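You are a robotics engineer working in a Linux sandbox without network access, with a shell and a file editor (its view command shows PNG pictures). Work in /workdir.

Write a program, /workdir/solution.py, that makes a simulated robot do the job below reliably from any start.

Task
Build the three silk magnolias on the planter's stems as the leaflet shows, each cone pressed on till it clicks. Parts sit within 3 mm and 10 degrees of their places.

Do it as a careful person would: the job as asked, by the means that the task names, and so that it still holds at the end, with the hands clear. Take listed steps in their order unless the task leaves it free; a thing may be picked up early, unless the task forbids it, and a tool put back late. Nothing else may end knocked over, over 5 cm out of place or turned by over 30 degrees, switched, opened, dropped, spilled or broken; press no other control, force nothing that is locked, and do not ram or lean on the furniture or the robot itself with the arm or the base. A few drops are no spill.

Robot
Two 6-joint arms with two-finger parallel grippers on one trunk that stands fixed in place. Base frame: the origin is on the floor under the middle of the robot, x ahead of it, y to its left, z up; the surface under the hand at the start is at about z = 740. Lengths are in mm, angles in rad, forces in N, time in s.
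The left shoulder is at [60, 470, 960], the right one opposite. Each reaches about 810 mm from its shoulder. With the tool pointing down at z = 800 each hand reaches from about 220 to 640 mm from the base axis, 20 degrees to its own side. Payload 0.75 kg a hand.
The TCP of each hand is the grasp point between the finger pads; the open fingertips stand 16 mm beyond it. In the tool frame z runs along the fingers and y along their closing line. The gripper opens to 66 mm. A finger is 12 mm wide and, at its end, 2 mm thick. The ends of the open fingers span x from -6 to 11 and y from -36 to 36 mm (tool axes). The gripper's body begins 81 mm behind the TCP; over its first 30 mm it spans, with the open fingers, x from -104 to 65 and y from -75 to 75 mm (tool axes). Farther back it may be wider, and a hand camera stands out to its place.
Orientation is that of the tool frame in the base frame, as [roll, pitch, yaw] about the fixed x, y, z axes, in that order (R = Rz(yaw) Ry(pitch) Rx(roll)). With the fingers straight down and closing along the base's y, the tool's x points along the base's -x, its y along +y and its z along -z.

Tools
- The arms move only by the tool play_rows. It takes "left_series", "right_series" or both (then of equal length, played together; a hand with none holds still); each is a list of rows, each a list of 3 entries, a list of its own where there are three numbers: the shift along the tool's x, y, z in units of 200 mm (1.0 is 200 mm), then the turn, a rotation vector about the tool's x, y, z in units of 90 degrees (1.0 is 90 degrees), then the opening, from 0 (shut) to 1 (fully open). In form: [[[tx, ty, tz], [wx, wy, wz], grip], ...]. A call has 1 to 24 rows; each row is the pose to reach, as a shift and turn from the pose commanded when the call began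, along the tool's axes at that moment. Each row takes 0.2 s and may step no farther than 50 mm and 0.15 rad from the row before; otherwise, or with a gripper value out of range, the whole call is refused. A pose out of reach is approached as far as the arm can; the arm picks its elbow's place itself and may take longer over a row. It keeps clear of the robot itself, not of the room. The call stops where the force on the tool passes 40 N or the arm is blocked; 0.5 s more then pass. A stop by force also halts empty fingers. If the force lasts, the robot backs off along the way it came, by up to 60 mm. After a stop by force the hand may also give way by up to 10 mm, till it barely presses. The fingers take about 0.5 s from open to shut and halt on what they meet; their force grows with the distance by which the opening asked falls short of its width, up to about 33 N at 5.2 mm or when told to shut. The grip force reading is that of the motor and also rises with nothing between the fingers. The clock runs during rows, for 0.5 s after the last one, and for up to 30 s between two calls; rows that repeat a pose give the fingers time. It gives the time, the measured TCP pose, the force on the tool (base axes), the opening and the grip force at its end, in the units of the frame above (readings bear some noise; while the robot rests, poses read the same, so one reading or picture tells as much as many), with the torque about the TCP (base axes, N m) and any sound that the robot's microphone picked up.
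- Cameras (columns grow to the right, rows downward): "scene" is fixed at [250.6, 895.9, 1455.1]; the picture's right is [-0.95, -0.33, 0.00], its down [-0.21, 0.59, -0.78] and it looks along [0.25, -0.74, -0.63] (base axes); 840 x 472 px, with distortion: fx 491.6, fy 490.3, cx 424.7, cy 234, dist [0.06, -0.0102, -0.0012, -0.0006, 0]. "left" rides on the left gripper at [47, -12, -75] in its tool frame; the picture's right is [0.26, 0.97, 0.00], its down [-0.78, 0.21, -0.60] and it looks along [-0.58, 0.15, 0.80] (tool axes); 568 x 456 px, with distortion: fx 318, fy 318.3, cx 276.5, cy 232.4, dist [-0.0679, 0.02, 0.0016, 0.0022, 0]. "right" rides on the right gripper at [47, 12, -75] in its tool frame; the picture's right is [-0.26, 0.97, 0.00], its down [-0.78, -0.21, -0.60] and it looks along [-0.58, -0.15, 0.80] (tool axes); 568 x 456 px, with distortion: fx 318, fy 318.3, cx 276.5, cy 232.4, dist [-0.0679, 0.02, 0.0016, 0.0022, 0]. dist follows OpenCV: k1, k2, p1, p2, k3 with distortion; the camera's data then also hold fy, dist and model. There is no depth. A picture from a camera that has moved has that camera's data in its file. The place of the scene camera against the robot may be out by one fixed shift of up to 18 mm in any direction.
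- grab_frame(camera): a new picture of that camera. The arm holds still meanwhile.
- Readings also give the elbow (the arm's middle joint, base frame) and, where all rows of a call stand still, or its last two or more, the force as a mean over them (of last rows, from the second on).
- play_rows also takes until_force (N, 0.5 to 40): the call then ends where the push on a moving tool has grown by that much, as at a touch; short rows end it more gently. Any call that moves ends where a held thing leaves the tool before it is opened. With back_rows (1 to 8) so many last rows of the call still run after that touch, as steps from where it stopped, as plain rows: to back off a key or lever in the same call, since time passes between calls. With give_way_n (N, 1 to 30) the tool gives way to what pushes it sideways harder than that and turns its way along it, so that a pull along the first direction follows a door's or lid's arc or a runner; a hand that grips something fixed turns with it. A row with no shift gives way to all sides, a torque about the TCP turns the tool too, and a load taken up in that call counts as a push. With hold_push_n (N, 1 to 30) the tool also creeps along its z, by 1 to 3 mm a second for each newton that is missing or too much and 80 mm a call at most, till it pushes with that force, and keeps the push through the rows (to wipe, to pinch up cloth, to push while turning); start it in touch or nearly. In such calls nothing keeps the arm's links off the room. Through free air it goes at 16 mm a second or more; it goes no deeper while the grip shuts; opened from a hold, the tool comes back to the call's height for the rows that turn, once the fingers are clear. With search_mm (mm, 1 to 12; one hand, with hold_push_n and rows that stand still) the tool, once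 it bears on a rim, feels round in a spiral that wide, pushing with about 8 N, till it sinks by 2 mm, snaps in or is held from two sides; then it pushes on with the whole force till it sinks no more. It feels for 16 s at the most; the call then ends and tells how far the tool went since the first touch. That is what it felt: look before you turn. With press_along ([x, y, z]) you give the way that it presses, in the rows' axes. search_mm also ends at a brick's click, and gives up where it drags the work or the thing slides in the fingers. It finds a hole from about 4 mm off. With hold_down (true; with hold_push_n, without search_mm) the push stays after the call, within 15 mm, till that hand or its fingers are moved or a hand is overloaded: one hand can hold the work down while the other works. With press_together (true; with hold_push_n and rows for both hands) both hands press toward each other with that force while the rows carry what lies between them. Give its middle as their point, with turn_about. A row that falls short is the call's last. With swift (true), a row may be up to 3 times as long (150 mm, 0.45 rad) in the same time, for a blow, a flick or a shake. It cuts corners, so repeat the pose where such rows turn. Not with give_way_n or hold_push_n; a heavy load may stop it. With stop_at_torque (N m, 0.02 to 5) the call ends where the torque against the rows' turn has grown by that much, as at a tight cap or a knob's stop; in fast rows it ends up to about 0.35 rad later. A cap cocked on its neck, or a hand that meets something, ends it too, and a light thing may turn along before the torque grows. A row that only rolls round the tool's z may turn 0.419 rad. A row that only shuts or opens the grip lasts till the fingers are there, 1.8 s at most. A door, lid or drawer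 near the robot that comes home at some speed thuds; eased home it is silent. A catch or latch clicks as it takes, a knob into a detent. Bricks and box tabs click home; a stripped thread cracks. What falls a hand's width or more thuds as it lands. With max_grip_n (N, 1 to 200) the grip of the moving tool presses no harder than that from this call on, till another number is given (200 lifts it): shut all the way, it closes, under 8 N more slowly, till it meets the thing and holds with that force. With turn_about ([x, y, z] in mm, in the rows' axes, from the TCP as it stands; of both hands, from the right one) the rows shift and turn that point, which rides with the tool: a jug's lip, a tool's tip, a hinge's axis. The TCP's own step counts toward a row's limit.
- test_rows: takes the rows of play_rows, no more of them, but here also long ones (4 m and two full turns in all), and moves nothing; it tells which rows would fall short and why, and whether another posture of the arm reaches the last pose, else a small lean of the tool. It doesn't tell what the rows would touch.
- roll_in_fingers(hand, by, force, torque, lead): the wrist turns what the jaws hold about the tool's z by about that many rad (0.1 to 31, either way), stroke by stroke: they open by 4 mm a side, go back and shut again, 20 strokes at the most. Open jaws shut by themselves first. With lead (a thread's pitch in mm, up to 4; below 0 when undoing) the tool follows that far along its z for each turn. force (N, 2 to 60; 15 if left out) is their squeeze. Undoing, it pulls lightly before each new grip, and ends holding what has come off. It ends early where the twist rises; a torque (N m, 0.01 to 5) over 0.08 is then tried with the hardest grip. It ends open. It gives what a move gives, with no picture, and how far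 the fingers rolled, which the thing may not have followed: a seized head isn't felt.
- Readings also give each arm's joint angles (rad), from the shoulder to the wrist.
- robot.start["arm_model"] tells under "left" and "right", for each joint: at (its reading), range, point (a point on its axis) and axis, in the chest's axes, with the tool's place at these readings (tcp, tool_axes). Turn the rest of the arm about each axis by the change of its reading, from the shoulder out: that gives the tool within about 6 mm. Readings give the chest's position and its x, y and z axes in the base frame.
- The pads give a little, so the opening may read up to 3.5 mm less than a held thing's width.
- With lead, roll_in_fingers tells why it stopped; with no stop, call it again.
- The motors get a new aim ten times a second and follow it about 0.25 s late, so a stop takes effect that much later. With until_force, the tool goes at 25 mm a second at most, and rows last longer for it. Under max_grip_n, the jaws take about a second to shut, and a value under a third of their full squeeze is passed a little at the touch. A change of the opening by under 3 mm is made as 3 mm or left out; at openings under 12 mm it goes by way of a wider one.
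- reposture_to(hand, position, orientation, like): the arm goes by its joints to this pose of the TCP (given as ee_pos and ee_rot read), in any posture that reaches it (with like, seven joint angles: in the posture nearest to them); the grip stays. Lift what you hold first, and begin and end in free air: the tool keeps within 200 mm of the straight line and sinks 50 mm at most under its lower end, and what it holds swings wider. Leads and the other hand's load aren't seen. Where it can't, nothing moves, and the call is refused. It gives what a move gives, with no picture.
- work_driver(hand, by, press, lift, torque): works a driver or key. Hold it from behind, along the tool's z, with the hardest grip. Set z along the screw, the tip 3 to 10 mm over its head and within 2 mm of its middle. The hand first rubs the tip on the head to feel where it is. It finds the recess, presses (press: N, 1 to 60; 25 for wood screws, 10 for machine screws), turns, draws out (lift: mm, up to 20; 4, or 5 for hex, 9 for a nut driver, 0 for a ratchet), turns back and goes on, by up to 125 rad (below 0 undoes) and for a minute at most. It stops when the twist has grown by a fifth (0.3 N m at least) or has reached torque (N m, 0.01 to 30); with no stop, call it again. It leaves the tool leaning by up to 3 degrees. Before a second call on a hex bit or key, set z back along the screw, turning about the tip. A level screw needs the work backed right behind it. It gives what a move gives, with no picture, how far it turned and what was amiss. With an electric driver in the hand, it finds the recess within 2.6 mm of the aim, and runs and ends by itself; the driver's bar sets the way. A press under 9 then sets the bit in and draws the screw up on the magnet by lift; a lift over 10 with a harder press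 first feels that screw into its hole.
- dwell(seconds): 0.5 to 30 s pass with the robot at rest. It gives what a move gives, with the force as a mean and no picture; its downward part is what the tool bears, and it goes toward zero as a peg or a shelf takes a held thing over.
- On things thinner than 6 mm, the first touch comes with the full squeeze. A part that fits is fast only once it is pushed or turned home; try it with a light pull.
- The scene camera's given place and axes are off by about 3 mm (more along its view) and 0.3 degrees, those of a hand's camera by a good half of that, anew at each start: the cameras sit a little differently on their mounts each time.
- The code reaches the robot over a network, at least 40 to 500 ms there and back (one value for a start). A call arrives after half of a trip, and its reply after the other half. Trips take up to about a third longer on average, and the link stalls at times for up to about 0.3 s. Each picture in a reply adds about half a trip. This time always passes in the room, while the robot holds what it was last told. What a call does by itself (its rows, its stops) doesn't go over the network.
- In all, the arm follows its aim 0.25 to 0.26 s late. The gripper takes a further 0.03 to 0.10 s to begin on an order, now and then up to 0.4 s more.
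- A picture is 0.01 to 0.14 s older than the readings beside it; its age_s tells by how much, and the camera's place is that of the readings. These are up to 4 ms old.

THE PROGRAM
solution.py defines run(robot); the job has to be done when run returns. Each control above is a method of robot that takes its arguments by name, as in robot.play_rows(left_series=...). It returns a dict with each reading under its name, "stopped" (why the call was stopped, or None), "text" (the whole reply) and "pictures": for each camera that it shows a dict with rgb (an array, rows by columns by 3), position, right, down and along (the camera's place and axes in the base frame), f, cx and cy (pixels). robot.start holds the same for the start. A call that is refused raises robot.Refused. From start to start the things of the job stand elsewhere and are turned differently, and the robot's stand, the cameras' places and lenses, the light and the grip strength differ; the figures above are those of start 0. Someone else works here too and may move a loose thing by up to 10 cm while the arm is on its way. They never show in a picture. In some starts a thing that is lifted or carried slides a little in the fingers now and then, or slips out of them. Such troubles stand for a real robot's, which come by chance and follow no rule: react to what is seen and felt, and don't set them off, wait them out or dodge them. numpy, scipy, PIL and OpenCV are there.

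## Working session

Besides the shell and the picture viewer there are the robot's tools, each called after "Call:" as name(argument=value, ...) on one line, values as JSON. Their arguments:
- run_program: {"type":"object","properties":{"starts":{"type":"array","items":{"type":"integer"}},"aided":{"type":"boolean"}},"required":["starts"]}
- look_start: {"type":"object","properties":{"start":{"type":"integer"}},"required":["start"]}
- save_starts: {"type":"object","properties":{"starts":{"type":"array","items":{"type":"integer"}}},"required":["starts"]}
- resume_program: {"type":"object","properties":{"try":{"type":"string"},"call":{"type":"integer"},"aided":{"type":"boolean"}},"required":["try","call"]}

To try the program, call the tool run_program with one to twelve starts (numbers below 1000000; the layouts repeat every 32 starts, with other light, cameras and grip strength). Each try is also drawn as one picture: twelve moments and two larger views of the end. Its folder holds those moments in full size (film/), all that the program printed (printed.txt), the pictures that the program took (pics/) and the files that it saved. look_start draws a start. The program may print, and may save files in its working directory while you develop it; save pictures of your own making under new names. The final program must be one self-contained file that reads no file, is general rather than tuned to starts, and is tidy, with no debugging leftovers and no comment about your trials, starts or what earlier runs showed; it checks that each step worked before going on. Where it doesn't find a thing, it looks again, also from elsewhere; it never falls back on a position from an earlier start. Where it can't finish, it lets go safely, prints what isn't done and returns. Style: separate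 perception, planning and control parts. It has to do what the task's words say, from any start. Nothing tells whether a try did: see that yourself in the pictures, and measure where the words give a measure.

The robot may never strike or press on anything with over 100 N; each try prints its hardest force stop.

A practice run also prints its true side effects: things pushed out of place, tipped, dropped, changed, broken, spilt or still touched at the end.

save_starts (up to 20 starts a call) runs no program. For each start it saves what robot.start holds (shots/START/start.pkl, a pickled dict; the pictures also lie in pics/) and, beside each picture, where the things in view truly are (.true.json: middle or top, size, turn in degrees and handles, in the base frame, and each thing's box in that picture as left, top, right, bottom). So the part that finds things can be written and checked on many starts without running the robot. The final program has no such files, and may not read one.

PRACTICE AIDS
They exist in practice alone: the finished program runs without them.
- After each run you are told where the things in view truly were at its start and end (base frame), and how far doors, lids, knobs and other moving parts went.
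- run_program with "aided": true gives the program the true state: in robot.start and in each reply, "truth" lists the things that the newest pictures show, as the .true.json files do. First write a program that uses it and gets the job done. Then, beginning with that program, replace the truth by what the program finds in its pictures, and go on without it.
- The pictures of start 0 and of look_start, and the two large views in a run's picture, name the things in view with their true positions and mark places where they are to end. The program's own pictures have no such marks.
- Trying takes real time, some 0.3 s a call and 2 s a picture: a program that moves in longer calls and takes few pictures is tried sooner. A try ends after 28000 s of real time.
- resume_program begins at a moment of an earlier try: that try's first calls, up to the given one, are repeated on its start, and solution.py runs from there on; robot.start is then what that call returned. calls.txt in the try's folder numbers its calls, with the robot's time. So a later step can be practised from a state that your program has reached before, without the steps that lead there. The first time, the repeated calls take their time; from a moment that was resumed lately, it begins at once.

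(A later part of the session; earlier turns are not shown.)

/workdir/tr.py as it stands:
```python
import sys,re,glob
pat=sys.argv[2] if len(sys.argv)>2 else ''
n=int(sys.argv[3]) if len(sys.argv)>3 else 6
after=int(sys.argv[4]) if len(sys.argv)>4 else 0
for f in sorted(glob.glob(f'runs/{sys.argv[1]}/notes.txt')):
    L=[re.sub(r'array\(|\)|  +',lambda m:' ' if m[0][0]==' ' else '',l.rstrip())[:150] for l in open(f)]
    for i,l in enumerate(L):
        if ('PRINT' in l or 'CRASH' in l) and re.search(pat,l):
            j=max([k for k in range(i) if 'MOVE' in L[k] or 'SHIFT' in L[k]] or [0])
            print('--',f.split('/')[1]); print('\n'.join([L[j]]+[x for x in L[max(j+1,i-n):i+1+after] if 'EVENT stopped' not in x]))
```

```bash
cd /workdir && cat src/00_head.py src/60_arm.py src/62_hand.py src/70_job.py
```

```text
"""Builds the three silk magnolias on the planter's stems.

Lengths are in mm and angles in rad, in the robot's base frame.
"""
from collections import Counter
from contextlib import suppress
from dataclasses import dataclass, field, replace
from functools import cache, cached_property
from itertools import permutations, product

import cv2
import numpy as np
from scipy import ndimage
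from scipy.cluster.hierarchy import fclusterdata
from scipy.interpolate import CubicSpline
from scipy.optimize import minimize
from scipy.spatial.transform import Rotation



# =============================================================================
# Control: the arms
# =============================================================================

FULL_OPENING = 66.0


class Trouble(Exception):
    """A step did not go as planned; the caller may look again and retry."""


class Stopped(Trouble):
    """The robot ended a move early."""


class OutOfReach(Trouble):
    """A move was not begun, as the arm could not have made it."""


class JointLag:
    """Learns how far each soft joint trails its command: a sag under load plus friction."""

    SAG = np.array([0.0, -2.9, -3.0, -3.0, -3.0, 0.0]) * 1e-3       # rad per N m
    FRICTION = np.array([2.2, 6.5, 5.5, 3.2, 5.0, 3.0]) * 1e-3      # rad, without load
    FRICTION_GROWTH = np.array([0.0, 0.16, 0.22, 0.0, 0.0, 0.0])    # per N m

    def __init__(self):
        prior = np.array([1 / 1.0e-3, 1 / 2.5e-3]) ** 2
        self.normal = np.tile(np.diag(prior), (6, 1, 1))
        self.moment = prior * np.stack([self.SAG, self.FRICTION], -1)

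    def _terms(self, load, direction):
        return np.stack([load, direction * (1 + self.FRICTION_GROWTH * abs(load))], -1)

    def predict(self, load, direction):
        factors = np.linalg.solve(self.normal, self.moment[..., None])[..., 0]
        return (self._terms(load, direction) * factors).sum(-1)

    def learn(self, load, direction, lag, moved):
        terms = self._terms(load, direction)
        miss = lag - self.predict(load, direction)
        weight = moved / (2e-3 ** 2 + miss ** 2)
        self.normal += weight[:, None, None] * terms[:, :, None] * terms[:, None, :]
        self.moment += (weight * lag)[:, None] * terms


class Arm:
    """One arm, driven in true joint angles: readings plus the calibrated offsets."""

    COMPLIANCE = np.array([4.0, 2.9, 3.0, 10.0, 10.0, 10.0]) * 1e-6     # rad per N mm
    HEAVY = np.array([0, 1, 1, 0, 0, 0])    # the joints that bear the arm's weight

    def __init__(self, robot, side, arms):
        """`arms` holds both arms by their sides, as each reply of the robot tells of both."""
        self.robot, self.side, self.arms = robot, side, arms
        self.mount = Mount(side, robot.start)
        self.nominal = self.mount.nominal
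        self.lag = JointLag()
        self.direction = np.ones(6)     # in which each joint moved last
        self.force = np.zeros(3)        # that the hand is told to exert
        self.opening = FULL_OPENING
        self.heard = ""                 # the sounds so far
        self._read(robot.start)
        self.command = self.reading.copy()
        self.anchored = False           # whether the command that the robot holds is known exactly

    @property
    def q(self):
        return self.reading + self.mount.offsets

    @property
    def pose(self):
        return self.mount.chain.forward(self.q)

    def _read(self, reply):
        self.reply = reply
        self.reading = self.nominal.inverse(*read_pose(reply, self.side))
        self.width = reply[self.side + "_grip_width"]
        self.heard += str(reply.get("heard") or "")

    def _call(self, name, **arguments):
        try:
            reply = getattr(self.robot, name)(**arguments)
        except self.robot.Refused as refusal:
            raise OutOfReach(f"the {self.side} arm refused a move: {refusal}") from None
        for arm in self.arms.values():
            arm._read(reply)
            if reply["stopped"]:    # the robot then holds both arms where they are
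                arm._guess_command(arm.reading)
        if reply["stopped"]:
            raise Stopped(f"the {self.side} arm was stopped: {reply['stopped']}")

    def _guess_command(self, command):
        self.command, self.force, self.anchored = command.copy(), np.zeros(3), False

    def anchor(self):
        """Sets the commanded pose outright, a little above where the hand is, unless it is known."""
        if not self.anchored:
            command = np.clip(self.reading - [0, 0.03, 0, 0, 0, 0], STOP_LOW + 0.02, STOP_HIGH - 0.02)
            position, axes = self.nominal.forward(command)
            with suppress(OutOfReach):      # the guess then has to do till the next try
                self._call("reposture_to", hand=self.side, position=position.tolist(),
                           orientation=Rotation.from_matrix(axes).as_euler("xyz").tolist(),
                           like=list(self.reply[self.side + "_joint angles"]))
                self.command, self.force, self.anchored = command, np.zeros(3), True

    def play(self, commands, opening=None, swift=False):
        """Sends joint commands as rows of tool poses."""
        self.opening = self.opening if opening is None else opening
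        commands = self._subdivide(np.clip(commands, STOP_LOW, STOP_HIGH), 3 if swift else 1)
        for first in range(0, len(commands), 24):
            batch = commands[first:first + 24]
            origin, frame = self.nominal.forward(self.command)
            positions, axes = self.nominal.forward(batch)
            shifts, turns = (positions - origin) @ frame / 200, log_rot(frame.T @ axes) / (np.pi / 2)
            rows = [[*pair, self.opening / FULL_OPENING] for pair in zip(shifts.tolist(), turns.tolist())]
            self._call("play_rows", swift=swift, **{self.side + "_series": rows})
            self.command = batch[-1]
            if "out of reach" in self.reply["text"]:
                self._guess_command(self.reading + self._lead(self.q))
                raise Stopped(f"the {self.side} arm fell short of a pose")

    def _span(self, a, b, count=8):
        """The tool's greatest shift and turn in one of `count` equal steps between two postures."""
        positions, axes = self.nominal.forward(np.linspace(a, b, count + 1))
        return (np.linalg.norm(np.diff(positions, axis=0), axis=1).max(),
                np.linalg.norm(log_rot(np.swapaxes(axes[:-1], 1, 2) @ axes[1:]), axis=1).max())

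    def _subdivide(self, commands, stretch):
        out = [self.command]
        for command in commands:
            count = 1
            while (np.divide(self._span(out[-1], command, count), stretch) > (49, 0.147)).any():
                count += 1
            out.extend(np.linspace(out[-1], command, count + 1)[1:])
        return np.array(out[1:])

    def _preload(self, q):
        """How far the commands lead the joints for the hand to exert its force."""
        position, axes = self.mount.chain.forward(q)
        return self.COMPLIANCE * (self.force @ self.mount.chain.jacobian(q, position + axes @ PAD))

    def _lead(self, q):
        """How far the commands must lead the joints for them to get to q, the way they are going."""
        return self.lag.predict(self.nominal.gravity_load(q), self.direction)

    def follow(self, path, opening=None, swift=False, insist=False):
        """Moves through true joint postures, one a row, leading each joint by its lag.

        Joints that need not move keep their command, so that their friction holds them.
        To `insist` is to go on from the last command where the heavy joints have fallen short of it."""
        began = turning_point = self.q
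        command, commands, was_going = self.command - self._preload(began), [], self.direction
        shortfall = np.maximum(was_going * (command - self.reading - self._lead(began)), 0) * insist * self.HEAVY
        for q in path:
            moving = abs(q - turning_point) > 5e-4
            self.direction = np.where(moving, np.sign(q - turning_point), self.direction)
            turning_point = np.where(moving, q, turning_point)
            lead = self._lead(q) + shortfall * was_going * (self.direction == was_going)
            command = np.where(moving, q - self.mount.offsets + lead, command)
            commands.append(command + self._preload(q))
        self.play(commands + commands[-1:], opening, swift)

    def learn_lag(self, began):
        """Learns from a move through free air."""
        if self.anchored:
            self.lag.learn(self.nominal.gravity_load(self.q), self.direction, self.command - self.reading,
                           (self.q - began) * self.direction > 0.01)

    def push(self, force):
        """Has the hand exert this force (N) on what it holds, from now on."""
        before, self.force = self._preload(self.q), np.array(force, float)
        self.play([self.command + share * (self._preload(self.q) - before) for share in (0.5, 1.0, 1.0)])

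    def relax(self):
        """Stops bearing on what the hand has set down, so that it won't sink as it lets go."""
        neutral = self.reading + self.lag.predict(self.nominal.gravity_load(self.q), 0.0)
        self.play([np.where(self.HEAVY, neutral, self.command)])

    def grip(self, opening):
        self.play([self.command], opening)

    def look(self):
        picture = self.robot.grab_frame(camera=self.side)["pictures"][self.side]
        self.mount.compare(picture, *read_pose(self.reply, self.side))
        view = View(picture, self.mount, self.width)
        self.reading = view.reading
        return view

    def posture(self, position, axes):
        q = self.mount.chain.inverse(position, axes)
        if joint_margin(q) < -0.03:
            raise OutOfReach(f"a pose is out of the {self.side} arm's reach")
        return q

    def glide(self, postures, pace=1.0, opening=None):
        """Moves straight in joint space through the postures, easing in and out.

        It goes slowly where the elbow is nearly stretched, as friction reads as a great force there."""
        path = [self.q]
        for goal in postures:
            start = path[-1]
            shares = np.linspace(0, 1, 41)
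            stretched = np.clip(1.5 - (start + shares[1:, None] * (goal - start))[:, 2], 0, 1)
            rows = np.maximum(max(np.divide(self._span(start, goal), (55, 0.3))) * 8 * (1 + stretched),
                              abs(goal - start)[2] / 0.16 * (1 + 2 * stretched)) / pace / 40
            rows = np.r_[0, np.cumsum(rows + 1e-6)]
            count = int(np.ceil(rows[-1])) + 1
            even = np.linspace(0.4, rows[-1] - 0.4, count - 1) if rows[-1] > 1 else [rows[-1] / 2]
            path.extend(start + share * (goal - start) for share in np.interp([*even, rows[-1]], rows, shares))
        path.insert(-1, 0.2 * path[-2] + 0.8 * path[-1])
        self.follow(path[1:], opening, swift=True)
        self.learn_lag(path[0])

    def travel(self, room, goal, opening=None, load=None):
        """Goes to a posture by a route that is clear of everything."""
        self.anchor()
        route = find_route(self.mount.chain, room, self.q, goal, max(opening or 0, self.width), load)
        if route is None:
            raise Trouble(f"there is no clear route for the {self.side} arm")
        self.glide(route, 1.0 if load is None else 0.75, opening)

    def slide(self, position, axes, step=12.0, opening=None, free=False, insist=False):
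        """Moves the hand along a straight line; `free` tells that it touches nothing on the way."""
        began, (start, start_axes) = self.q, self.pose
        twist = log_rot(axes @ start_axes.T)
        count = int(max(np.linalg.norm(position - start), 100 * np.linalg.norm(twist)) / step) + 1
        shares = np.r_[np.arange(1, count) / count, 1 - 0.3 / count, 1.0][:, None]
        path = self.mount.chain.inverse(start + shares * (position - start), rot_vec(shares * twist) @ start_axes)
        if (joint_margin(path).min() < min(joint_margin(began), 0) - 0.08
                or abs(np.diff(path, axis=0, prepend=[began])).max() > 0.5):
            raise OutOfReach(f"a line is out of the {self.side} arm's reach")
        self.follow(path, opening, insist=insist)
        if free:
            self.learn_lag(began)

    def trim(self, point, target, across, height, tries):
        """Brings a point (in tool axes) onto a target by small steps.

        The wrist joints do the level part, as they step finest; the shoulder sets the height."""
        def damped(slopes, miss):
            return np.linalg.solve(slopes.T @ slopes + 100 * np.eye(len(miss)), slopes.T @ miss)

        for _ in range(tries):
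            position, axes = self.pose
            miss = target - position - axes @ point
            if np.linalg.norm(miss[:2]) < across and abs(miss[2]) < height:
                break
            slopes, step = self.mount.chain.jacobian(self.q, target - miss), np.zeros(6)
            step[3:5] = damped(slopes[:2, 3:5], miss[:2])
            if abs(miss[2] - slopes[2] @ step) > height:
                step[[1, 3, 4]] = damped(slopes[:, [1, 3, 4]], miss)
            self.follow([self.q + 0.9 * step], insist=True)

    def sink(self, depth, force=0.0):
        """Lowers the hand by the shoulder alone, which keeps it from straying sideways: by `depth`,
        and by as much more as makes it bear with `force` on whatever it meets there."""
        lever = -self.mount.chain.jacobian(self.q, self.pose[0])[2, 1]
        step = np.eye(6)[1] * (depth / lever + 1.3 * force * lever * self.COMPLIANCE[1])
        self.follow([self.q + share * step for share in (0.25, 0.5, 0.75, 1.0)], insist=True)


# =============================================================================
# Control: what a hand does with the parts
# =============================================================================

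class PinLost(Trouble):
    """A pin isn't where it was measured."""


class Surprise(Trouble):
    """Things lie otherwise than a move was planned for, which is no fault of that move."""


class NotOnPin(Trouble):
    """A part that was let go of at a pin doesn't show on it."""


class Hand:
    """The steps of the work, for one arm; each checks its outcome and raises Trouble if that is amiss."""

    PIN_GAP = 3.0                   # between a held part and the pin while they are lined up
    TURN_TOLERANCE = deg(4)
    PRESSES = range(8, 29, 4)       # N, on a cone

    def __init__(self, arm, scene, chains):
        self.arm, self.scene, self.chains = arm, scene, chains
        self.move = None
        self.hold = None            # how the part sits in the fingers
        self.first_hold = None      # how it sat as they shut
        self.clear_height = 0.0     # to which the tool must rise straight up before it goes elsewhere
        self.spots_tried = []       # blocks where laying down the held part has failed
        self.pin_errors = {}        # by stem: how far this arm has found the pin from where it was expected
< truncated lines 314-527 >
...ip(stem) + UP * PIN_HOVER, axes)
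            self.clear_height = self.arm.pose[0][2]
            self.inspect()
        raise Trouble(f"the {self.hold.part} sits too far askew in the fingers")

    def enter(self, stem, axes):
        """Sets the held part's hole over the pin's tip, feeling round a little if it won't go on."""
        for offset in (*np.zeros((2, 3)), *circle(5) * 1.5):
            if self.hold.part.kind is not CONE and not self.aim(stem, axes) and not self.scene.planter.confirmed:
                raise PinLost("a pin doesn't show through the hole")
            self.line_up(self.hold.origin, self.tip(stem) + offset + UP * self.PIN_GAP, axes)
            if self.sink_on(self.tip(stem)[2]) and (self.hold.part.kind is not CONE or self.caps(stem)):
                return
            self.arm.slide(*self.hold.hand_pose(self.tip(stem) + UP * 7, axes), step=5)
            self.inspect()
            if self.planner.turn_on_stem(self.move, self.hold, axes) is None:
                raise Trouble(f"the {self.hold.part} sits too far askew in the fingers")
        raise PinLost(f"the {self.hold.part} won't go onto the pin")

    def sink_on(self, height):
        """Bears lightly on a pin's tip at this height; tells whether the held part goes over it."""
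        self.arm.sink(self.held.origin[2] - height + 1, 6.0)
        for needed in (-np.inf, 2.0, 3.0):
            if not needed < height - self.held.origin[2] < 4.5:
                break
            self.arm.sink(0.0, 4.0)
        return height - self.held.origin[2] >= 4.5

    def caps(self, stem):
        """Whether the held cone is over the pin, rather than pushed back or aside in the fingers."""
        self.inspect()
        miss = self.held.origin - self.tip(stem)
        return np.linalg.norm(miss[:2]) < 3.2 and miss[2] < -3.0

    def thread(self, move):
        stem, axes = move.stem, self.hover(move.stem, move.goal.axes)
        try:
            self.enter(stem, axes)
            if self.lower(np.r_[self.tip(stem)[:2], move.goal.origin[2]], axes) > 4.5:
                raise Trouble(f"the {move.part} sticks on the pin")
        except Trouble:
            if self.grips():    # else it has left the fingers, and may have slid down the pin
                raise
        self.leave(replace(move.goal, origin=np.r_[self.tip(stem)[:2], move.goal.origin[2]], axes=axes))

    def leave(self, goal):
        """Lets go of a part on its pin, and turns leaves or petals back if they spin as it does."""
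        self.scene.planter.add_layer(self.move.stem)
        for tries_left in range(5, -1, -1):
            if self.hold:
                self.release()
            self.withdraw()
            error = self.check(goal)
            if abs(error) < self.TURN_TOLERANCE:
                return
            if tries_left:
                with suppress(Trouble):     # whatever comes of it, the part is looked at again
                    self.turn_back(replace(goal, axes=rot_z(goal.yaw + error)), np.clip(error, -0.55, 0.55))
        print(f"The {goal} stays turned by {np.degrees(error):.0f} degrees.")

    def check(self, goal):
        """Looks at a part that the hand has left on a pin, and tells how far it is turned from its place."""
        views = []
        self.arm.anchor()
        for rise in (0.0, 12.0, 12.0):
            if rise:
                self.arm.sink(-rise)
                self.arm.grip(self.roomy_opening(self.arm.q, self.arm.opening))
            views.append(self.arm.look())
            error = find_turn_on_pin(views, goal)
            if error is not None:
                return error
        raise NotOnPin(f"the {goal} doesn't show on its pin")

    def turn_back(self, placed, error):
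        """Takes a part on its pin from a side that leaves the hand room, and turns it back by `error`."""
        arm, move = self.arm, self.move

        def grasp(swing):
            return grasp_pose(placed, move.azimuth - error + swing, move.tilt)

        def ease(swing):
            q = arm.mount.chain.inverse(*grasp(np.array([swing, swing - error])))
            gap = Room(self.scene, without_stem=move.stem).clearance(arm.mount.chain, q, arm.width)
            return min(joint_margin(q).min() / 0.02, gap.min(), 8.0) - 5 * abs(swing)

        position, axes = grasp(max((0.0, error / 2, error), key=ease))
        arm.slide(np.r_[position[:2], arm.pose[0][2]], axes, step=8)
        self.close_on(position, axes, opening_for(placed.kind))
        self.hold, axes = Hold.of(placed, *arm.pose), rot_z(placed.yaw - error)
        arm.slide(*self.hold.hand_pose(placed.origin + UP * 3, axes), step=4)
        self.lower(placed.origin, axes)

    def press_on(self, move):
        """Sets the cone on the pin and presses ever harder till it clicks."""
        arm = self.arm
        self.enter(move.stem, self.hover(move.stem, move.goal.axes))
        arm.heard = ""
        with suppress(Stopped):
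            for force in self.PRESSES:
                arm.push(-UP * force)
                if "snap" in arm.heard or np.linalg.norm((self.held.origin - self.tip(move.stem))[:2]) > 5:
                    break
            arm.push(np.zeros(3))
        if "snap" not in arm.heard:
            raise Trouble("the cone didn't click")
        self.scene.planter.add_layer(move.stem)
        self.release()
        self.withdraw()

    # ---- the planter

    def shift(self, shift):
        """Lifts an end of the planter just off the table by its pin, draws it along and sets it down."""
        arm, position = self.arm, shift.grip_point - shift.axes @ PAD
        self.approach(position + UP * Shift.HOVER, shift.axes, Shift.OPENING)
        self.close_on(position, shift.axes, Shift.OPENING)
        position, axes = arm.pose
        start = position + axes @ PAD

        def moved():
            return arm.pose[0] + arm.pose[1] @ PAD - start

        try:
            if not 3 < arm.width < 8:
                raise PinLost("the fingers missed the planter's pin")
            arm.push(UP * 3.5)
            arm.slide(position + UP * 6, axes, step=3)
            for force in (5.5, 7.5, 9.5, 11.5):
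                if moved()[2] < 4:
                    arm.push(UP * force)
            aim = arm.q + shift.stroke
            arm.follow(np.linspace(arm.q, aim, int(np.linalg.norm(shift.way) / 2.5))[1:])
            aim, axes = arm.mount.chain.forward(aim)
            for _ in range(3 if arm.q[2] > Shift.STRETCHED else 0):
                short = shift.way + UP * 6 - moved()
                if np.linalg.norm(short) > 7:
                    aim = aim + short / max(np.linalg.norm(short) / 12, 1)
                    arm.slide(aim, axes, step=3)
            arm.slide(arm.pose[0] - UP * moved()[2], arm.pose[1], step=3)
            arm.push(np.zeros(3))
        finally:
            self.scene.planter.pose = replace(shift, way=moved() * [1, 1, 0]).poses[-1]
            arm.relax()
            arm.grip(Shift.OPENING)
        self.withdraw()


# =============================================================================
# Control: the job
# =============================================================================

FAULTS = (Trouble, ValueError, cv2.error)     # the last two come of pictures that defy the fits


class Job:
    MOST_TROUBLES = 25
    MOST_STEPS = 80
    MOST_RETHINKS = 2       # how often everything is looked at afresh when no step is found
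    MOST_SHIFTS = 7

    def __init__(self, robot):
        self.scene = Scene()
        self.arms = {}
        self.arms.update({side: Arm(robot, side, self.arms) for side in SIDES})
        self.hands = {side: Hand(arm, self.scene, self.chains) for side, arm in self.arms.items()}
        self.lookouts = None
        self.planter_in_doubt = False
        self.sought = Counter()     # the parts that were still missing after the last search
        self.surveys = self.shifts = 0

    def chains(self):
        return {side: arm.mount.chain for side, arm in self.arms.items()}

    def use(self, side):
        """The hand that is to work; the other one is parked."""
        for other in SIDES:
            if other != side:
                self.hands[other].park()
        return self.hands[side]

    # ---- looking

    def survey(self):
        """Looks over the table with each hand, calibrates the arms, and finds the planter and the parts.

        Each time it is tried again, it looks from other places."""
        views, change = {}, np.multiply((-15, 6, 10, 8, 0), (0, 1, -0.5, 2)[self.surveys % 4])
        self.surveys += 1
        for side, arm in self.arms.items():
            arm.anchor()
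            arm.glide([lookout(side, *REST)], 1.5, FULL_OPENING)
        for side, arm in self.arms.items():
            views[side] = []
            arm.anchor()
            for values in SURVEY:
                arm.glide([lookout(side, *(values + change))], 1.2)
                views[side].append(arm.look())
            arm.glide([lookout(side, 400, 25, 1080, -120, -25), lookout(side, *REST)], 1.5)
            balance_colours(arm.mount, views[side])
        sightings = Sightings(views["left"] + views["right"])
        calibrate([arm.mount for arm in self.arms.values()], sightings)
        self.lookouts = Lookouts({side: views[side][0] for side in SIDES})
        self.scene.planter = find_planter(sightings.views)
        if self.scene.planter is None:
            raise Trouble("the planter is not to be seen")
        self.scene.home = self.scene.planter.pose.copy()
        for view in sightings.views:
            self.scene.ground.add_view(view, self.scene.planter)
        self.scene.note_parts(sightings.parts())
        self.seek_parts(sightings)

    def look_at(self, points, weights, eyes):
        """Takes the picture that shows most of the points, from none of the places in `eyes`."""
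        side, posture, seen, eye = self.lookouts.best(self.scene, points, weights, eyes)
        eyes.append(eye)
        self.use(side).withdraw()
        self.arms[side].travel(Room(self.scene), posture, FULL_OPENING)
        view = self.arms[side].look()
        self.scene.ground.add_view(view, self.scene.planter)
        self.scene.forget_gone(view)
        return view, seen

    def seek_parts(self, sightings, pictures=10):
        """Looks where the table has been seen least, till no part is missing."""
        ground, eyes = self.scene.ground, []
        for _ in range(pictures):
            for place in sightings.unconfirmed(self.scene.loose):
                ground.doubt(place, 20, 40.0)
            if not self.scene.missing():
                break
            points, weights = ground.wanted_points()
            sightings.add(self.look_at(points, weights, eyes)[0])
            self.scene.note_parts(sightings.parts())
        self.sought = self.scene.missing()

    def measure_planter(self):
        """Measures the planter afresh, with all that lies round it."""
        scene, eyes, sightings = self.scene, [], Sightings()
        points = scene.planter.foot + level_grid((-180, -75), (181, 76), 30.0, Planter.SOIL[2]).reshape(-1, 3) @ scene.planter.axes.T
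        weights = np.ones(len(points))
        for count in range(10):
            view, seen = self.look_at(points, weights, eyes)
            weights[seen] *= 0.5
            sightings.add(view)
            planter = find_planter(sightings.views, scene.planter) if count >= 3 else None
            if planter:
                scene.planter = replace(planter, confirmed=True)
                scene.note_parts(sightings.parts())
                for hand in self.hands.values():
                    hand.pin_errors.clear()
                self.planter_in_doubt = False
                return
        raise Trouble("the planter is not to be seen")

    def trace(self, move):
        """Seeks a part that doesn't show on its pin; unless it lies on the table, it is on the pin after all."""
        planter = self.scene.planter
        missing = self.scene.missing()[move.part.sort]
        planter.add_layer(move.stem, -1)
        self.scene.ground.doubt(planter.tip(move.stem), 170, 10.0)
        try:
            self.seek_parts(Sightings(), 6)
        finally:
            if self.scene.missing()[move.part.sort] > missing:
                planter.add_layer(move.stem)

    # ---- working

    def next_step(self):
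        """Brings what is known of the scene up to date, and plans the next step in it; None if there is none."""
        for hand in self.hands.values():
            hand.free()
        if self.scene.planter is None:
            self.survey()
        elif self.planter_in_doubt:
            self.measure_planter()
        self.sought &= self.scene.missing()
        if self.scene.missing() - self.sought:
            self.seek_parts(Sightings())
        return Strategy(self.scene, self.chains()).next_step(self.shifts < self.MOST_SHIFTS)

    def perform(self, step):
        hand = self.use(step.side)
        if isinstance(step, Shift):
            self.shifts += 1
            self.planter_in_doubt = True
            hand.shift(step)
            return
        try:
            hand.carry_out(step)
        except NotOnPin as doubt:
            print(doubt)
            self.trace(step)
        except Trouble as trouble:
            self.planter_in_doubt |= isinstance(trouble, PinLost)
            if not isinstance(trouble, Surprise):
                step.part.mishaps.append(step)
            raise

    def work(self):
        troubles = rethinks = 0
        for _ in range(self.MOST_STEPS):
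            try:
                step = self.next_step()
                if step is not None:
                    self.perform(step)
                elif self.scene.planter.complete or rethinks == self.MOST_RETHINKS:
                    return
                else:
                    rethinks += 1
                    self.planter_in_doubt, self.sought = True, Counter()
            except FAULTS as trouble:
                print(trouble)
                troubles += 1
                if troubles > self.MOST_TROUBLES:
                    return

    def finish(self):
        """Lets go, takes the hands away and tells what is left undone."""
        for hand in self.hands.values():
            for attempt in range(5):
                try:
                    if hand.hold and attempt == 3:
                        hand.release()
                    hand.free()
                    hand.park()
                    break
                except FAULTS as trouble:
                    print(trouble)
        if self.scene.planter is None:
            print("Not done: none of the flowers is built.")
            return
        for stem in STEMS:
            wanted = self.scene.planter.wanted(stem)
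            if wanted:
                print(f"Not done: stem {stem + 2} still lacks:", ", ".join(map(str, wanted)))


def run(robot):
    job = Job(robot)
    try:
        job.work()
    finally:
        job.finish()
```

```bash
cd /workdir && export OMP_NUM_THREADS=1 OPENBLAS_NUM_THREADS=1 && python3 tr.py 022_start60 click 0 40 | cut -c1-200 | head -90
```

```text
-- 022_start60
462 872 MOVE cone [350. 185.] left [ 0. -40.] -> -1 2.6
501 939 PRINT the cone didn't click
508 960 lower [ 0. -1.5 1.2]
512 969 MOVE cone [350. 183.] right [ 0. -45.] -> -1 4.5
514 972 pinS [0.4 0.2]
517 980 refind ([0.5, 6.4], '4' TRUE d[ 2. 0. -1.] yaw81 tilt92
517 980 PRINT the cone or its neighbours lie otherwise than planned
519 987 MOVE cone [350. 190.] left [ 0. -40.] -> -1 6.7
522 994 pinS [-0. 0.4]
525 1004 refind ([0.2, 0.2], '-1' TRUE d[ 1. -0. -1.] yaw81 tilt92
531 1013 grip 13.7 [349.9 188.9 750.9]
533 1015 hold ([-0.8, 0.1, -0.5], '3.8' w 13.7 TRUE d[ 1. -1. -1.] yaw84 tilt92
536 1026 hold ([-0.5, 0. , -0.3], '0.7' w 13.7 TRUE d[ 1. -0. -1.] yaw147 tilt4
543 1036 sink [-0.1 0.5 -6.3] elbow 0.96
544 1036 hold ([-0.6, 0. , -0.3], '0.4' w 13.7 TRUE d[ 1. 0. -0.] yaw-149 tilt2
544 1036 entered [-0.2 0.2 -6.7] pinerr [-0.39 -1.05 0. ]
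545 1038 push -8.0 [466.7 -54.9 916.4] [-1.7, 4.6, 11.7]
546 1039 EVENT None snap
546 1039 push -12.0 [466.7 -54.8 915.5] [2.1, -5.2, 16.7]
547 1040 push 0.0 [466.6 -54.9 915.5] [3.2, -8.3, 7.7]
552 1051 MOVE cone [348. -66.] right [ 0. 25.] -> [ 410. -220.] 11.3
554 1055 refind ([-0.5, 0.1], '3' TRUE d[ 1. -1. -1.] yaw-88 tilt92
559 1063 grip 13.7 [348.1 -65.4 750.1]
563 1073 lower [ 0.4 0.7 -0.8]
566 1077 MOVE cone [ 410. -219.] right [ 0. -40.] -> 0 2.5
568 1081 pinS [0. 0.7]
570 1087 refind ([ 1. , -0.9], '-7' TRUE d[ 1. 1. -1.] yaw-82 tilt92
576 1096 grip 13.2 [ 413.5 -219.9 751.1]
578 1098 hold ([-3.1, 0. , -1.7], '3.4' w 13.2 TRUE d[-1. 1. -1.] yaw-83 tilt93
581 1106 hold ([-3. , 0. , -1.6], '4.3' w 13.2 TRUE d[ 1. -0. -2.] yaw10 tilt6
585 1113 sink [ 1.7 1.1 -0.8] elbow 0.94
586 1115 sink [ 2.3 1.4 -5.6] elbow 0.93
587 1115 hold ([-2.9, 0. , -1.6], '-5.4' w 13.2 TRUE d[ 1. -0. -2.] yaw-160 tilt16
587 1115 entered [ 0.9 -0.1 -5.3] pinerr [-0.02 -0.19 0. ]
588 1116 push -8.0 [492.6 69.6 963.4] [-6.2, -7.4, 14.3]
589 1118 push -12.0 [492.6 69.5 963.3] [-7.3, -8.2, 14.5]
590 1119 push -16.0 [492.5 69.5 963.2] [-3.0, -3.3, 19.0]
591 1120 push -20.0 [492.5 69.5 963.1] [-1.9, -0.7, 24.1]
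592 1122 push -24.0 [492.5 69.6 963.2] [0.1, 2.2, 26.1]
593 1123 push -28.0 [492.5 69.5 963.1] [1.7, 1.2, 29.9]
594 1124 push 0.0 [493.7 69.1 963.5] [-12.1, -15.9, 5.1]
594 1124 PRINT the cone didn't click
-- 022_start60
566 1077 MOVE cone [ 410. -219.] right [ 0. -40.] -> 0 2.5
594 1124 PRINT the cone didn't click
599 1138 lower [ 1.6 -0.3 1. ]
602 1143 MOVE cone [ 382. -220.] right [ 0. -40.] -> 0 6.4
605 1149 pinS [0.3 0. ]
607 1156 refind ([-4.6, 1.4], '-1' TRUE d[-0. 1. -1.] yaw-83 tilt92
613 1164 grip 13.4 [ 378.5 -220.2 751. ]
615 1166 hold ([-0., 0., -0.], '0.6' w 13.4 TRUE d[ 0. 0. -1.] yaw-84 tilt92
618 1175 hold ([0.6, 0.1, 0.3], '4.2' w 13.4 TRUE d[ 1. 0. -1.] yaw27 tilt2
621 1180 sink [ 0.3 0.6 -5.6] elbow 0.99
622 1180 hold ([0.7, 0. , 0.4], '6.5' w 13.4 TRUE d[ 1. -1. -1.] yaw12 tilt5
622 1180 entered [ 0.7 0.9 -5.6] pinerr [ 0.26 -0.18 0. ]
623 1182 push -8.0 [488.1 66.3 962.5] [-6.3, -7.9, 8.1]
624 1183 EVENT None snap
624 1183 push -12.0 [488. 65.9 960.8] [3.7, 6.2, 17.0]
625 1184 push 0.0 [488. 65.9 961.4] [-9.7, -12.6, 1.4]
629 1194 END
```

```bash
cd /workdir && sed -n 30,250p src/62_hand.py
```

```text
        self.first_hold = None      # how it sat as they shut
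        self.clear_height = 0.0     # to which the tool must rise straight up before it goes elsewhere
        self.spots_tried = []       # blocks where laying down the held part has failed
        self.pin_errors = {}        # by stem: how far this arm has found the pin from where it was expected

    @property
    def held(self):
        return self.hold.part_at(*self.arm.pose)

    @property
    def planner(self):
        return Planner(self.scene, self.chains())

    def tip(self, stem):
        return self.scene.planter.tip(stem) + self.pin_errors.get(stem, 0.0)

    def carry_out(self, move):
        self.move = move
        if move.stem is not None and move.part.kind is CONE:
            self.sight_pin(move)
        self.take(move)
        if move.stem is None:
            self.lay(move)
        elif move.part.kind is CONE:
            self.press_on(move)
        else:
            self.thread(move)

    # ---- moving about

    def roomy_opening(self, q, narrowest):
        """As wide an opening of the fingers as there is room for in a posture."""
        room, chain = Room(self.scene), self.arm.mount.chain
        return max([narrowest, *(width for width in (50.0, 38.0) if room.clearance(chain, q[None], width)[0] > 4)])

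    def approach(self, position, axes, narrowest):
        """Brings the empty hand to a pose."""
        goal = self.arm.posture(position, axes)
        self.arm.travel(Room(self.scene), goal, self.roomy_opening(goal, narrowest))

    def withdraw(self):
        """Lifts the hand straight out from among the things."""
        position, axes = self.arm.pose
        if position[2] < self.clear_height - 5:
            try:
                self.arm.slide(np.r_[position[:2], self.clear_height], axes)
            except OutOfReach:
                self.arm.sink(position[2] - self.clear_height)
        self.clear_height = 0.0

    def close_on(self, position, axes, opening):
        """Lowers the hand from where it hovers to a pose, and shuts the fingers."""
        self.clear_height = self.arm.pose[0][2]
        self.arm.slide(position + UP * 14, axes, opening=opening, free=True)
        self.arm.slide(position, axes, step=5)
        self.arm.trim(PAD, position + axes @ PAD, 1.2, 1.2, 3)
        if self.arm.pose[0][2] > position[2] + 1.2:     # a fingertip rests on something
            self.arm.relax()
        self.arm.grip(0.0)

    def park(self):
        self.withdraw()
        goal = lookout(self.arm.side, *REST)
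        if abs(self.arm.q - goal).max() > 0.15:
            self.arm.travel(Room(self.scene), goal, FULL_OPENING)

    # ---- on the table

    def take(self, move):
        arm, part = self.arm, move.part
        opening = opening_for(part.kind, move.crosswise)
        position, axes = grasp_pose(part, move.azimuth, move.tilt)
        self.approach(position + UP * HOVER, axes, opening)
        self.confirm(move)
        self.close_on(*grasp_pose(part, move.azimuth, move.tilt), opening)
        if not self.grips():
            arm.grip(opening)
            raise Trouble(f"the fingers missed the {part}")
        self.scene.loose.remove(part)
        self.hold = self.first_hold = Hold.of(part, *arm.pose).centred(not move.crosswise)
        self.withdraw()
        self.inspect()

    def confirm(self, move):
        """Measures a part afresh from just over it, and checks that the move still suits it."""
        part, view = move.part, self.arm.look()
        found = refind(view, part)
        if found is None:
            self.scene.forget(part)
            raise Trouble(f"the {part} isn't where it was")
        shift, twist, known = found.middle - part.middle, wrap(found.yaw - part.yaw), len(self.scene.loose)
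        part.origin, part.axes = found.origin, found.axes
        self.scene.forget_gone(view, but=part)
        if (np.linalg.norm(shift) > 5 or abs(twist) > deg(15) or len(self.scene.loose) < known
                or not self.planner.can_take(move)):
            raise Surprise(f"the {part} or its neighbours lie otherwise than planned")

    def grips(self):
        """Whether the fingers are as far apart as the part is wide."""
        kind = self.move.part.kind
        return kind.width - 4.5 < self.arm.width < (kind.hub if self.move.crosswise else kind.width) + 2.5

    def inspect(self):
        """Measures how the part sits in the fingers."""
        part = self.hold.part
        if not self.grips():
            raise Trouble(f"the {part} has slipped")
        if part.kind is not CONE:
            view = self.arm.look()
            hold = fit_hold(view, self.hold)
            if hold is None:
                raise Trouble(f"the {part} doesn't sit well in the fingers")
            twist, match = find_turn([view], hold.part_at(*view.hand)) if part.kind.lobes else (0.0, 0.0)
            self.hold = replace(hold, axes=hold.axes @ rot_z(twist * (match > 0.3)))
        elif self.move.stem is not None:
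            self.hold = fit_cone_hold(self.arm.look(), self.first_hold)
            swing = np.linalg.norm(log_rot(self.hold.axes @ self.first_hold.axes.T))
            if (swing > deg(12) or self.arm.width < CONE.width - 2.5) and len(part.mishaps) < 2:
                raise Trouble("the cone has swung in the fingers")

    def carry(self, origin, axes):
        """Brings the held part through the air to a pose."""
        goal = self.arm.posture(*self.hold.hand_pose(origin, axes))
        self.arm.travel(Room(self.scene), goal, load=self.hold.balls())

    def lay(self, move):
        """Lays the held part on the table; the hand goes as planned and no lower, however the part sits in it."""
        arm, part = self.arm, self.hold.part
        position, tool = grasp_pose(move.goal, settled(part.kind, move.azimuth), move.tilt)
        axes = tool @ self.hold.axes
        origin = move.goal.middle - axes[:, 2] * part.kind.hub / 2
        origin += UP * max(position[2] - self.hold.hand_pose(origin, axes)[0][2], 0)
        self.carry(origin + UP * HOVER, axes)
        self.clear_height = arm.pose[0][2]
        arm.slide(*self.hold.hand_pose(origin + UP * 10, axes), free=True)
        try:
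            self.lower(origin, axes, 2)
        except Stopped:
            if self.held.origin[2] > origin[2] + 10:
                raise
        laid = Part.lying(part.kind, part.pink, self.held.middle, self.held.yaw)
        self.scene.loose.append(replace(laid, relays=part.relays + 1, mishaps=part.mishaps))
        self.release()
        self.withdraw()

    def lower(self, origin, axes, tries=3):
        """Lowers the held part till it rests at its place; returns how far above that it stays."""
        for beyond in (1.0, 2.0, 2.0)[:tries]:
            self.arm.slide(*self.hold.hand_pose(origin - UP * beyond, axes), step=5, insist=True)
            if self.held.origin[2] < origin[2] + 1:
                break
        return self.held.origin[2] - origin[2]

    def release(self):
        """Opens the fingers; wider round a leaf pair, whose flange could wedge between their tips."""
        kind, self.hold = self.hold.part.kind, None
        self.arm.relax()
        self.arm.grip(30.0 if kind is LEAF else opening_for(kind, self.move.crosswise))

    def free(self):
        """Frees the hand after a step that went wrong: whatever it still holds is laid on the table."""
        if self.hold and self.arm.width < self.hold.part.kind.width - 6:
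            self.scene.ground.doubt(self.held.middle, 150, 10.0)
            self.release()
        self.withdraw()
        if self.hold:
            move = self.planner.set_down(self.move, self.spots_tried)
            if move is None:
                self.spots_tried = []
                raise Trouble(f"there is no place to lay the {self.hold.part}")
            self.spots_tried.append((*move.goal.middle[:2], 0, 0, 0, 5, 0))
            self.lay(move)
        self.spots_tried = []

    # ---- on the stems

    def sight_pin(self, move):
        """Measures a pin with the empty hand, from where the cone will be held over it."""
        hold = Hold.of(move.part, *grasp_pose(move.part, move.azimuth, move.tilt))
        self.approach(*hold.hand_pose(self.tip(move.stem) + UP * PIN_HOVER, move.goal.axes), 38.0)
        tip = find_pin_over_stamens(self.arm.look(), self.tip(move.stem))
        if tip is None:
            raise PinLost("a pin doesn't show in its stamen ring")
        self.pin_errors[move.stem] = tip - self.scene.planter.tip(move.stem)

    def line_up(self, point, target, axes):
        """Brings a point (in tool axes) onto a target, while the held part has the given axes."""
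        tool = axes @ self.hold.axes.T
        if np.linalg.norm(target - tool @ point - self.arm.pose[0]) > 4:
            self.arm.slide(target - tool @ point, tool, step=5)
        self.arm.trim(point, target, 0.8, 1.5, 5)

    def aim(self, stem, axes):
        """Measures a pin through the held part's hole, seeking round for it; tells whether it was seen."""
        middle = (self.hold.origin + self.hold.top) / 2
        sight = middle - self.arm.mount.place
        beyond = middle - sight / (sight @ self.hold.axes[:, 2]) * (self.hold.part.kind.hub / 2 + self.PIN_GAP)
        offsets, sightings = [np.zeros(3), *circle(6) * 3.5], 0
        while offsets and sightings < 3:
            self.line_up(beyond, self.tip(stem) + offsets.pop(0), axes)
            view = self.arm.look()
            centre = view.camera.at_height(view.camera.project(self.held.middle), self.tip(stem)[2])
            seen = find_pin_through_hole(view, centre)
            if seen is not None:
                self.pin_errors[stem] = seen - self.scene.planter.tip(stem)
                offsets, sightings = [np.zeros(3)] * int(np.linalg.norm(seen - centre) > 1.2), sightings + 1
        return sightings > 0

    def hover(self, stem, axes):
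        """Brings the held part over a pin, turned so that the hand has room to lower it; returns its axes."""
        for attempt in range(4):
            turned = self.planner.turn_on_stem(self.move, self.hold, axes)
            if turned is None:
                break
            if attempt and np.allclose(turned, axes):
                return axes
            axes = turned
            self.carry(self.tip(stem) + UP * PIN_HOVER, axes)
            self.clear_height = self.arm.pose[0][2]
            self.inspect()
        raise Trouble(f"the {self.hold.part} sits too far askew in the fingers")
```

```bash
cd /workdir && cat exp/rec.py | head -120
```

```text
import pickle as _pickle, traceback as _tb
np.set_printoptions(precision=2,suppress=True,linewidth=200)
class Rec:
    """dev only: logs every call"""
    def __init__(s,robot): s._r=robot; s.start=robot.start; s.Refused=robot.Refused; s.log=[('start',{},s.strip(robot.start))]; s.truth=None
    def strip(s,d): return {**d,'pictures':{c:{k:v for k,v in p.items() if k!='rgb'} for c,p in d.get('pictures',{}).items()}}
    def __getattr__(s,name):
        f=getattr(s._r,name)
        def g(**k):
            try: d=f(**k)
            except s.Refused as e: s.log.append((name,k,{'refused':str(e)})); raise
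            s.log.append((name,k,s.strip(d)))
            if name=='grab_frame': s.truth=d.get('truth')
            else: s.t=d.get('t')
            if d.get('stopped') or d.get('heard'): note('EVENT',d.get('stopped'),d.get('heard'))
            return d
        return g
    def dump(s): _pickle.dump(s.log,open('log.pkl','wb'))
_R=None; _J=None; _S={}
def note(*a): open('notes.txt','a').write('%d %.0f '%(len(_R.log)-1,getattr(_R,'t',0) or 0)+' '.join(map(str,a))+'\n')
def _wrap(owner,name,after=None,before=None):
    g=globals(); f=g[name] if owner is None else getattr(owner,name)
    def w(*a,**k):
        if before: before(*a,**k)
        r=f(*a,**k)
        if after: after(r,*a,**k)
        return r
    g.__setitem__(name,w) if owner is None else setattr(owner,name,w)
def _near(p):
    T=[t for t in (_R.truth or []) if p.kind.name in t['name']]
    if not T: return ''
    t=min(T,key=lambda t:np.linalg.norm(t['centre']-p.middle))
    return 'TRUE d%s yaw%.0f tilt%s'%(np.round(t['centre']-p.middle),np.degrees(wrap(deg(t['yaw'])-p.yaw,2*np.pi/(p.kind.lobes or 1))),t['tilt'])
def _state():
    _S[len(_R.log)-1]=dict(errors={s:a.mount.errors.copy() for s,a in _J.arms.items()},planter=(_J.scene.planter.pose.copy(),dict(_J.scene.planter.layers)),loose=[(p.kind.name,p.pink,p.origin,p.axes) for p in _J.scene.loose],wood=np.packbits(_J.scene.ground.wood),known=np.packbits(_J.scene.ground.known))
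_H={}
def _fh(r,v,h):
    _H[len(_R.log)-1]=(h.part.kind.name,h.part.pink,h.origin,h.axes)
    note('  hold',None if r is None else (np.round(r.origin+r.axes[:,2]*r.part.kind.hub/2-h.origin-h.axes[:,2]*h.part.kind.hub/2,1),'%.1f'%np.degrees(log_rot(r.axes@h.axes.T)[1])),'w',_J.arms[v.mount.side].width,_near((r or h).part_at(*v.hand)))
_wrap(None,'fit_hold',_fh)
_wrap(None,'refind',lambda r,v,p:note('  refind',r and (np.round(r.middle-p.middle,1)[:2],'%.0f'%np.degrees(wrap(r.yaw-p.yaw))),_near(r or p)))
_wrap(None,'find_pin_through_hole',lambda r,v,e:note('  pin',None if r is None else np.round(r-e,1)[:2]))
_wrap(None,'find_pin_over_stamens',lambda r,v,e:note('  pinS',None if r is None else np.round(r-e,1)[:2]))
_wrap(None,'find_turn_on_pin',lambda r,v,p:note('  turn',len(v),None if r is None else '%.0f'%np.degrees(r),_near(p)))
_wrap(None,'fit_cone_hold',lambda r,v,h:_fh(r,v,h))
_wrap(None,'calibrate',lambda r,*a:note('calibrated',len(r),np.percentile(r,[50,90])))
_wrap(None,'find_planter',lambda r,v,b=None:note('planter',len(v),r and r.pose,r and r.fit(v).found,r and '%.2f'%r.fit(v).share,[(t['centre'],t['yaw'],t['tilt']) for t in _R.truth or [] if t['name']=='stem planter']))
_wrap(Hand,'carry_out',None,lambda h,m:(_state(),note('MOVE',m.part,np.round(m.part.middle[:2]),m.side,np.degrees([m.azimuth,m.tilt]),'->',m.stem if m.stem is not None else np.round(m.goal.middle[:2]),'%.1f'%m.cost)))
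_wrap(Hand,'shift',lambda r,h,s:note('  shifted',h.scene.planter.pose),lambda h,s:(_state(),note('SHIFT',s.side,s.stem,s.way,h.scene.planter.pose,s.poses[-1],'stroke',s.stroke)))
_wrap(Hand,'lower',lambda r,h,o,a,n=3:note('  lower',np.round(h.held.origin-o,1)))
_wrap(Hand,'enter',lambda r,h,s,a:note('  entered',np.round(h.held.origin-h.tip(s),1),'pinerr',h.pin_errors.get(s)))
_wrap(Arm,'sink',lambda r,a,d,f=0:f and note('  sink',np.round(_J.hands[a.side].held.origin-_J.hands[a.side].tip(_J.hands[a.side].move.stem),1),'elbow %.2f'%a.q[2]))
_wrap(Arm,'push',lambda r,a,f:note('  push',f[2],np.round(a.pose[0]+a.pose[1]@PAD,1),a.reply[a.side+'_wrist_force']))
_wrap(Job,'look_at',lambda r,j,*a:note('look',r[0].mount.side,np.round(r[0].camera.origin),'missing',[(k.name,p,n) for (k,p),n in j.scene.missing().items()]))
_print=print
def print(*a): note('PRINT',*a,_tb.format_exc() if a and isinstance(a[0],Exception) and not isinstance(a[0],Trouble) else ''); _print(len(_R.log)-1,*a)
_wrap(Arm,'grip',lambda r,a,o:o==0 and note('  grip',a.width,np.round(a.pose[0]+a.pose[1]@PAD,1)))
def _job(r,j,robot):
    global _J; _J=j
_wrap(Job,'__init__',_job)
_run=run
def run(robot):
    global _R
    _R=Rec(robot)
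    try: _run(_R); note('END')
    except Exception: note('CRASH',_tb.format_exc()); raise
    finally: _R.dump(); _pickle.dump((_S,_H),open('state.pkl','wb'))
```

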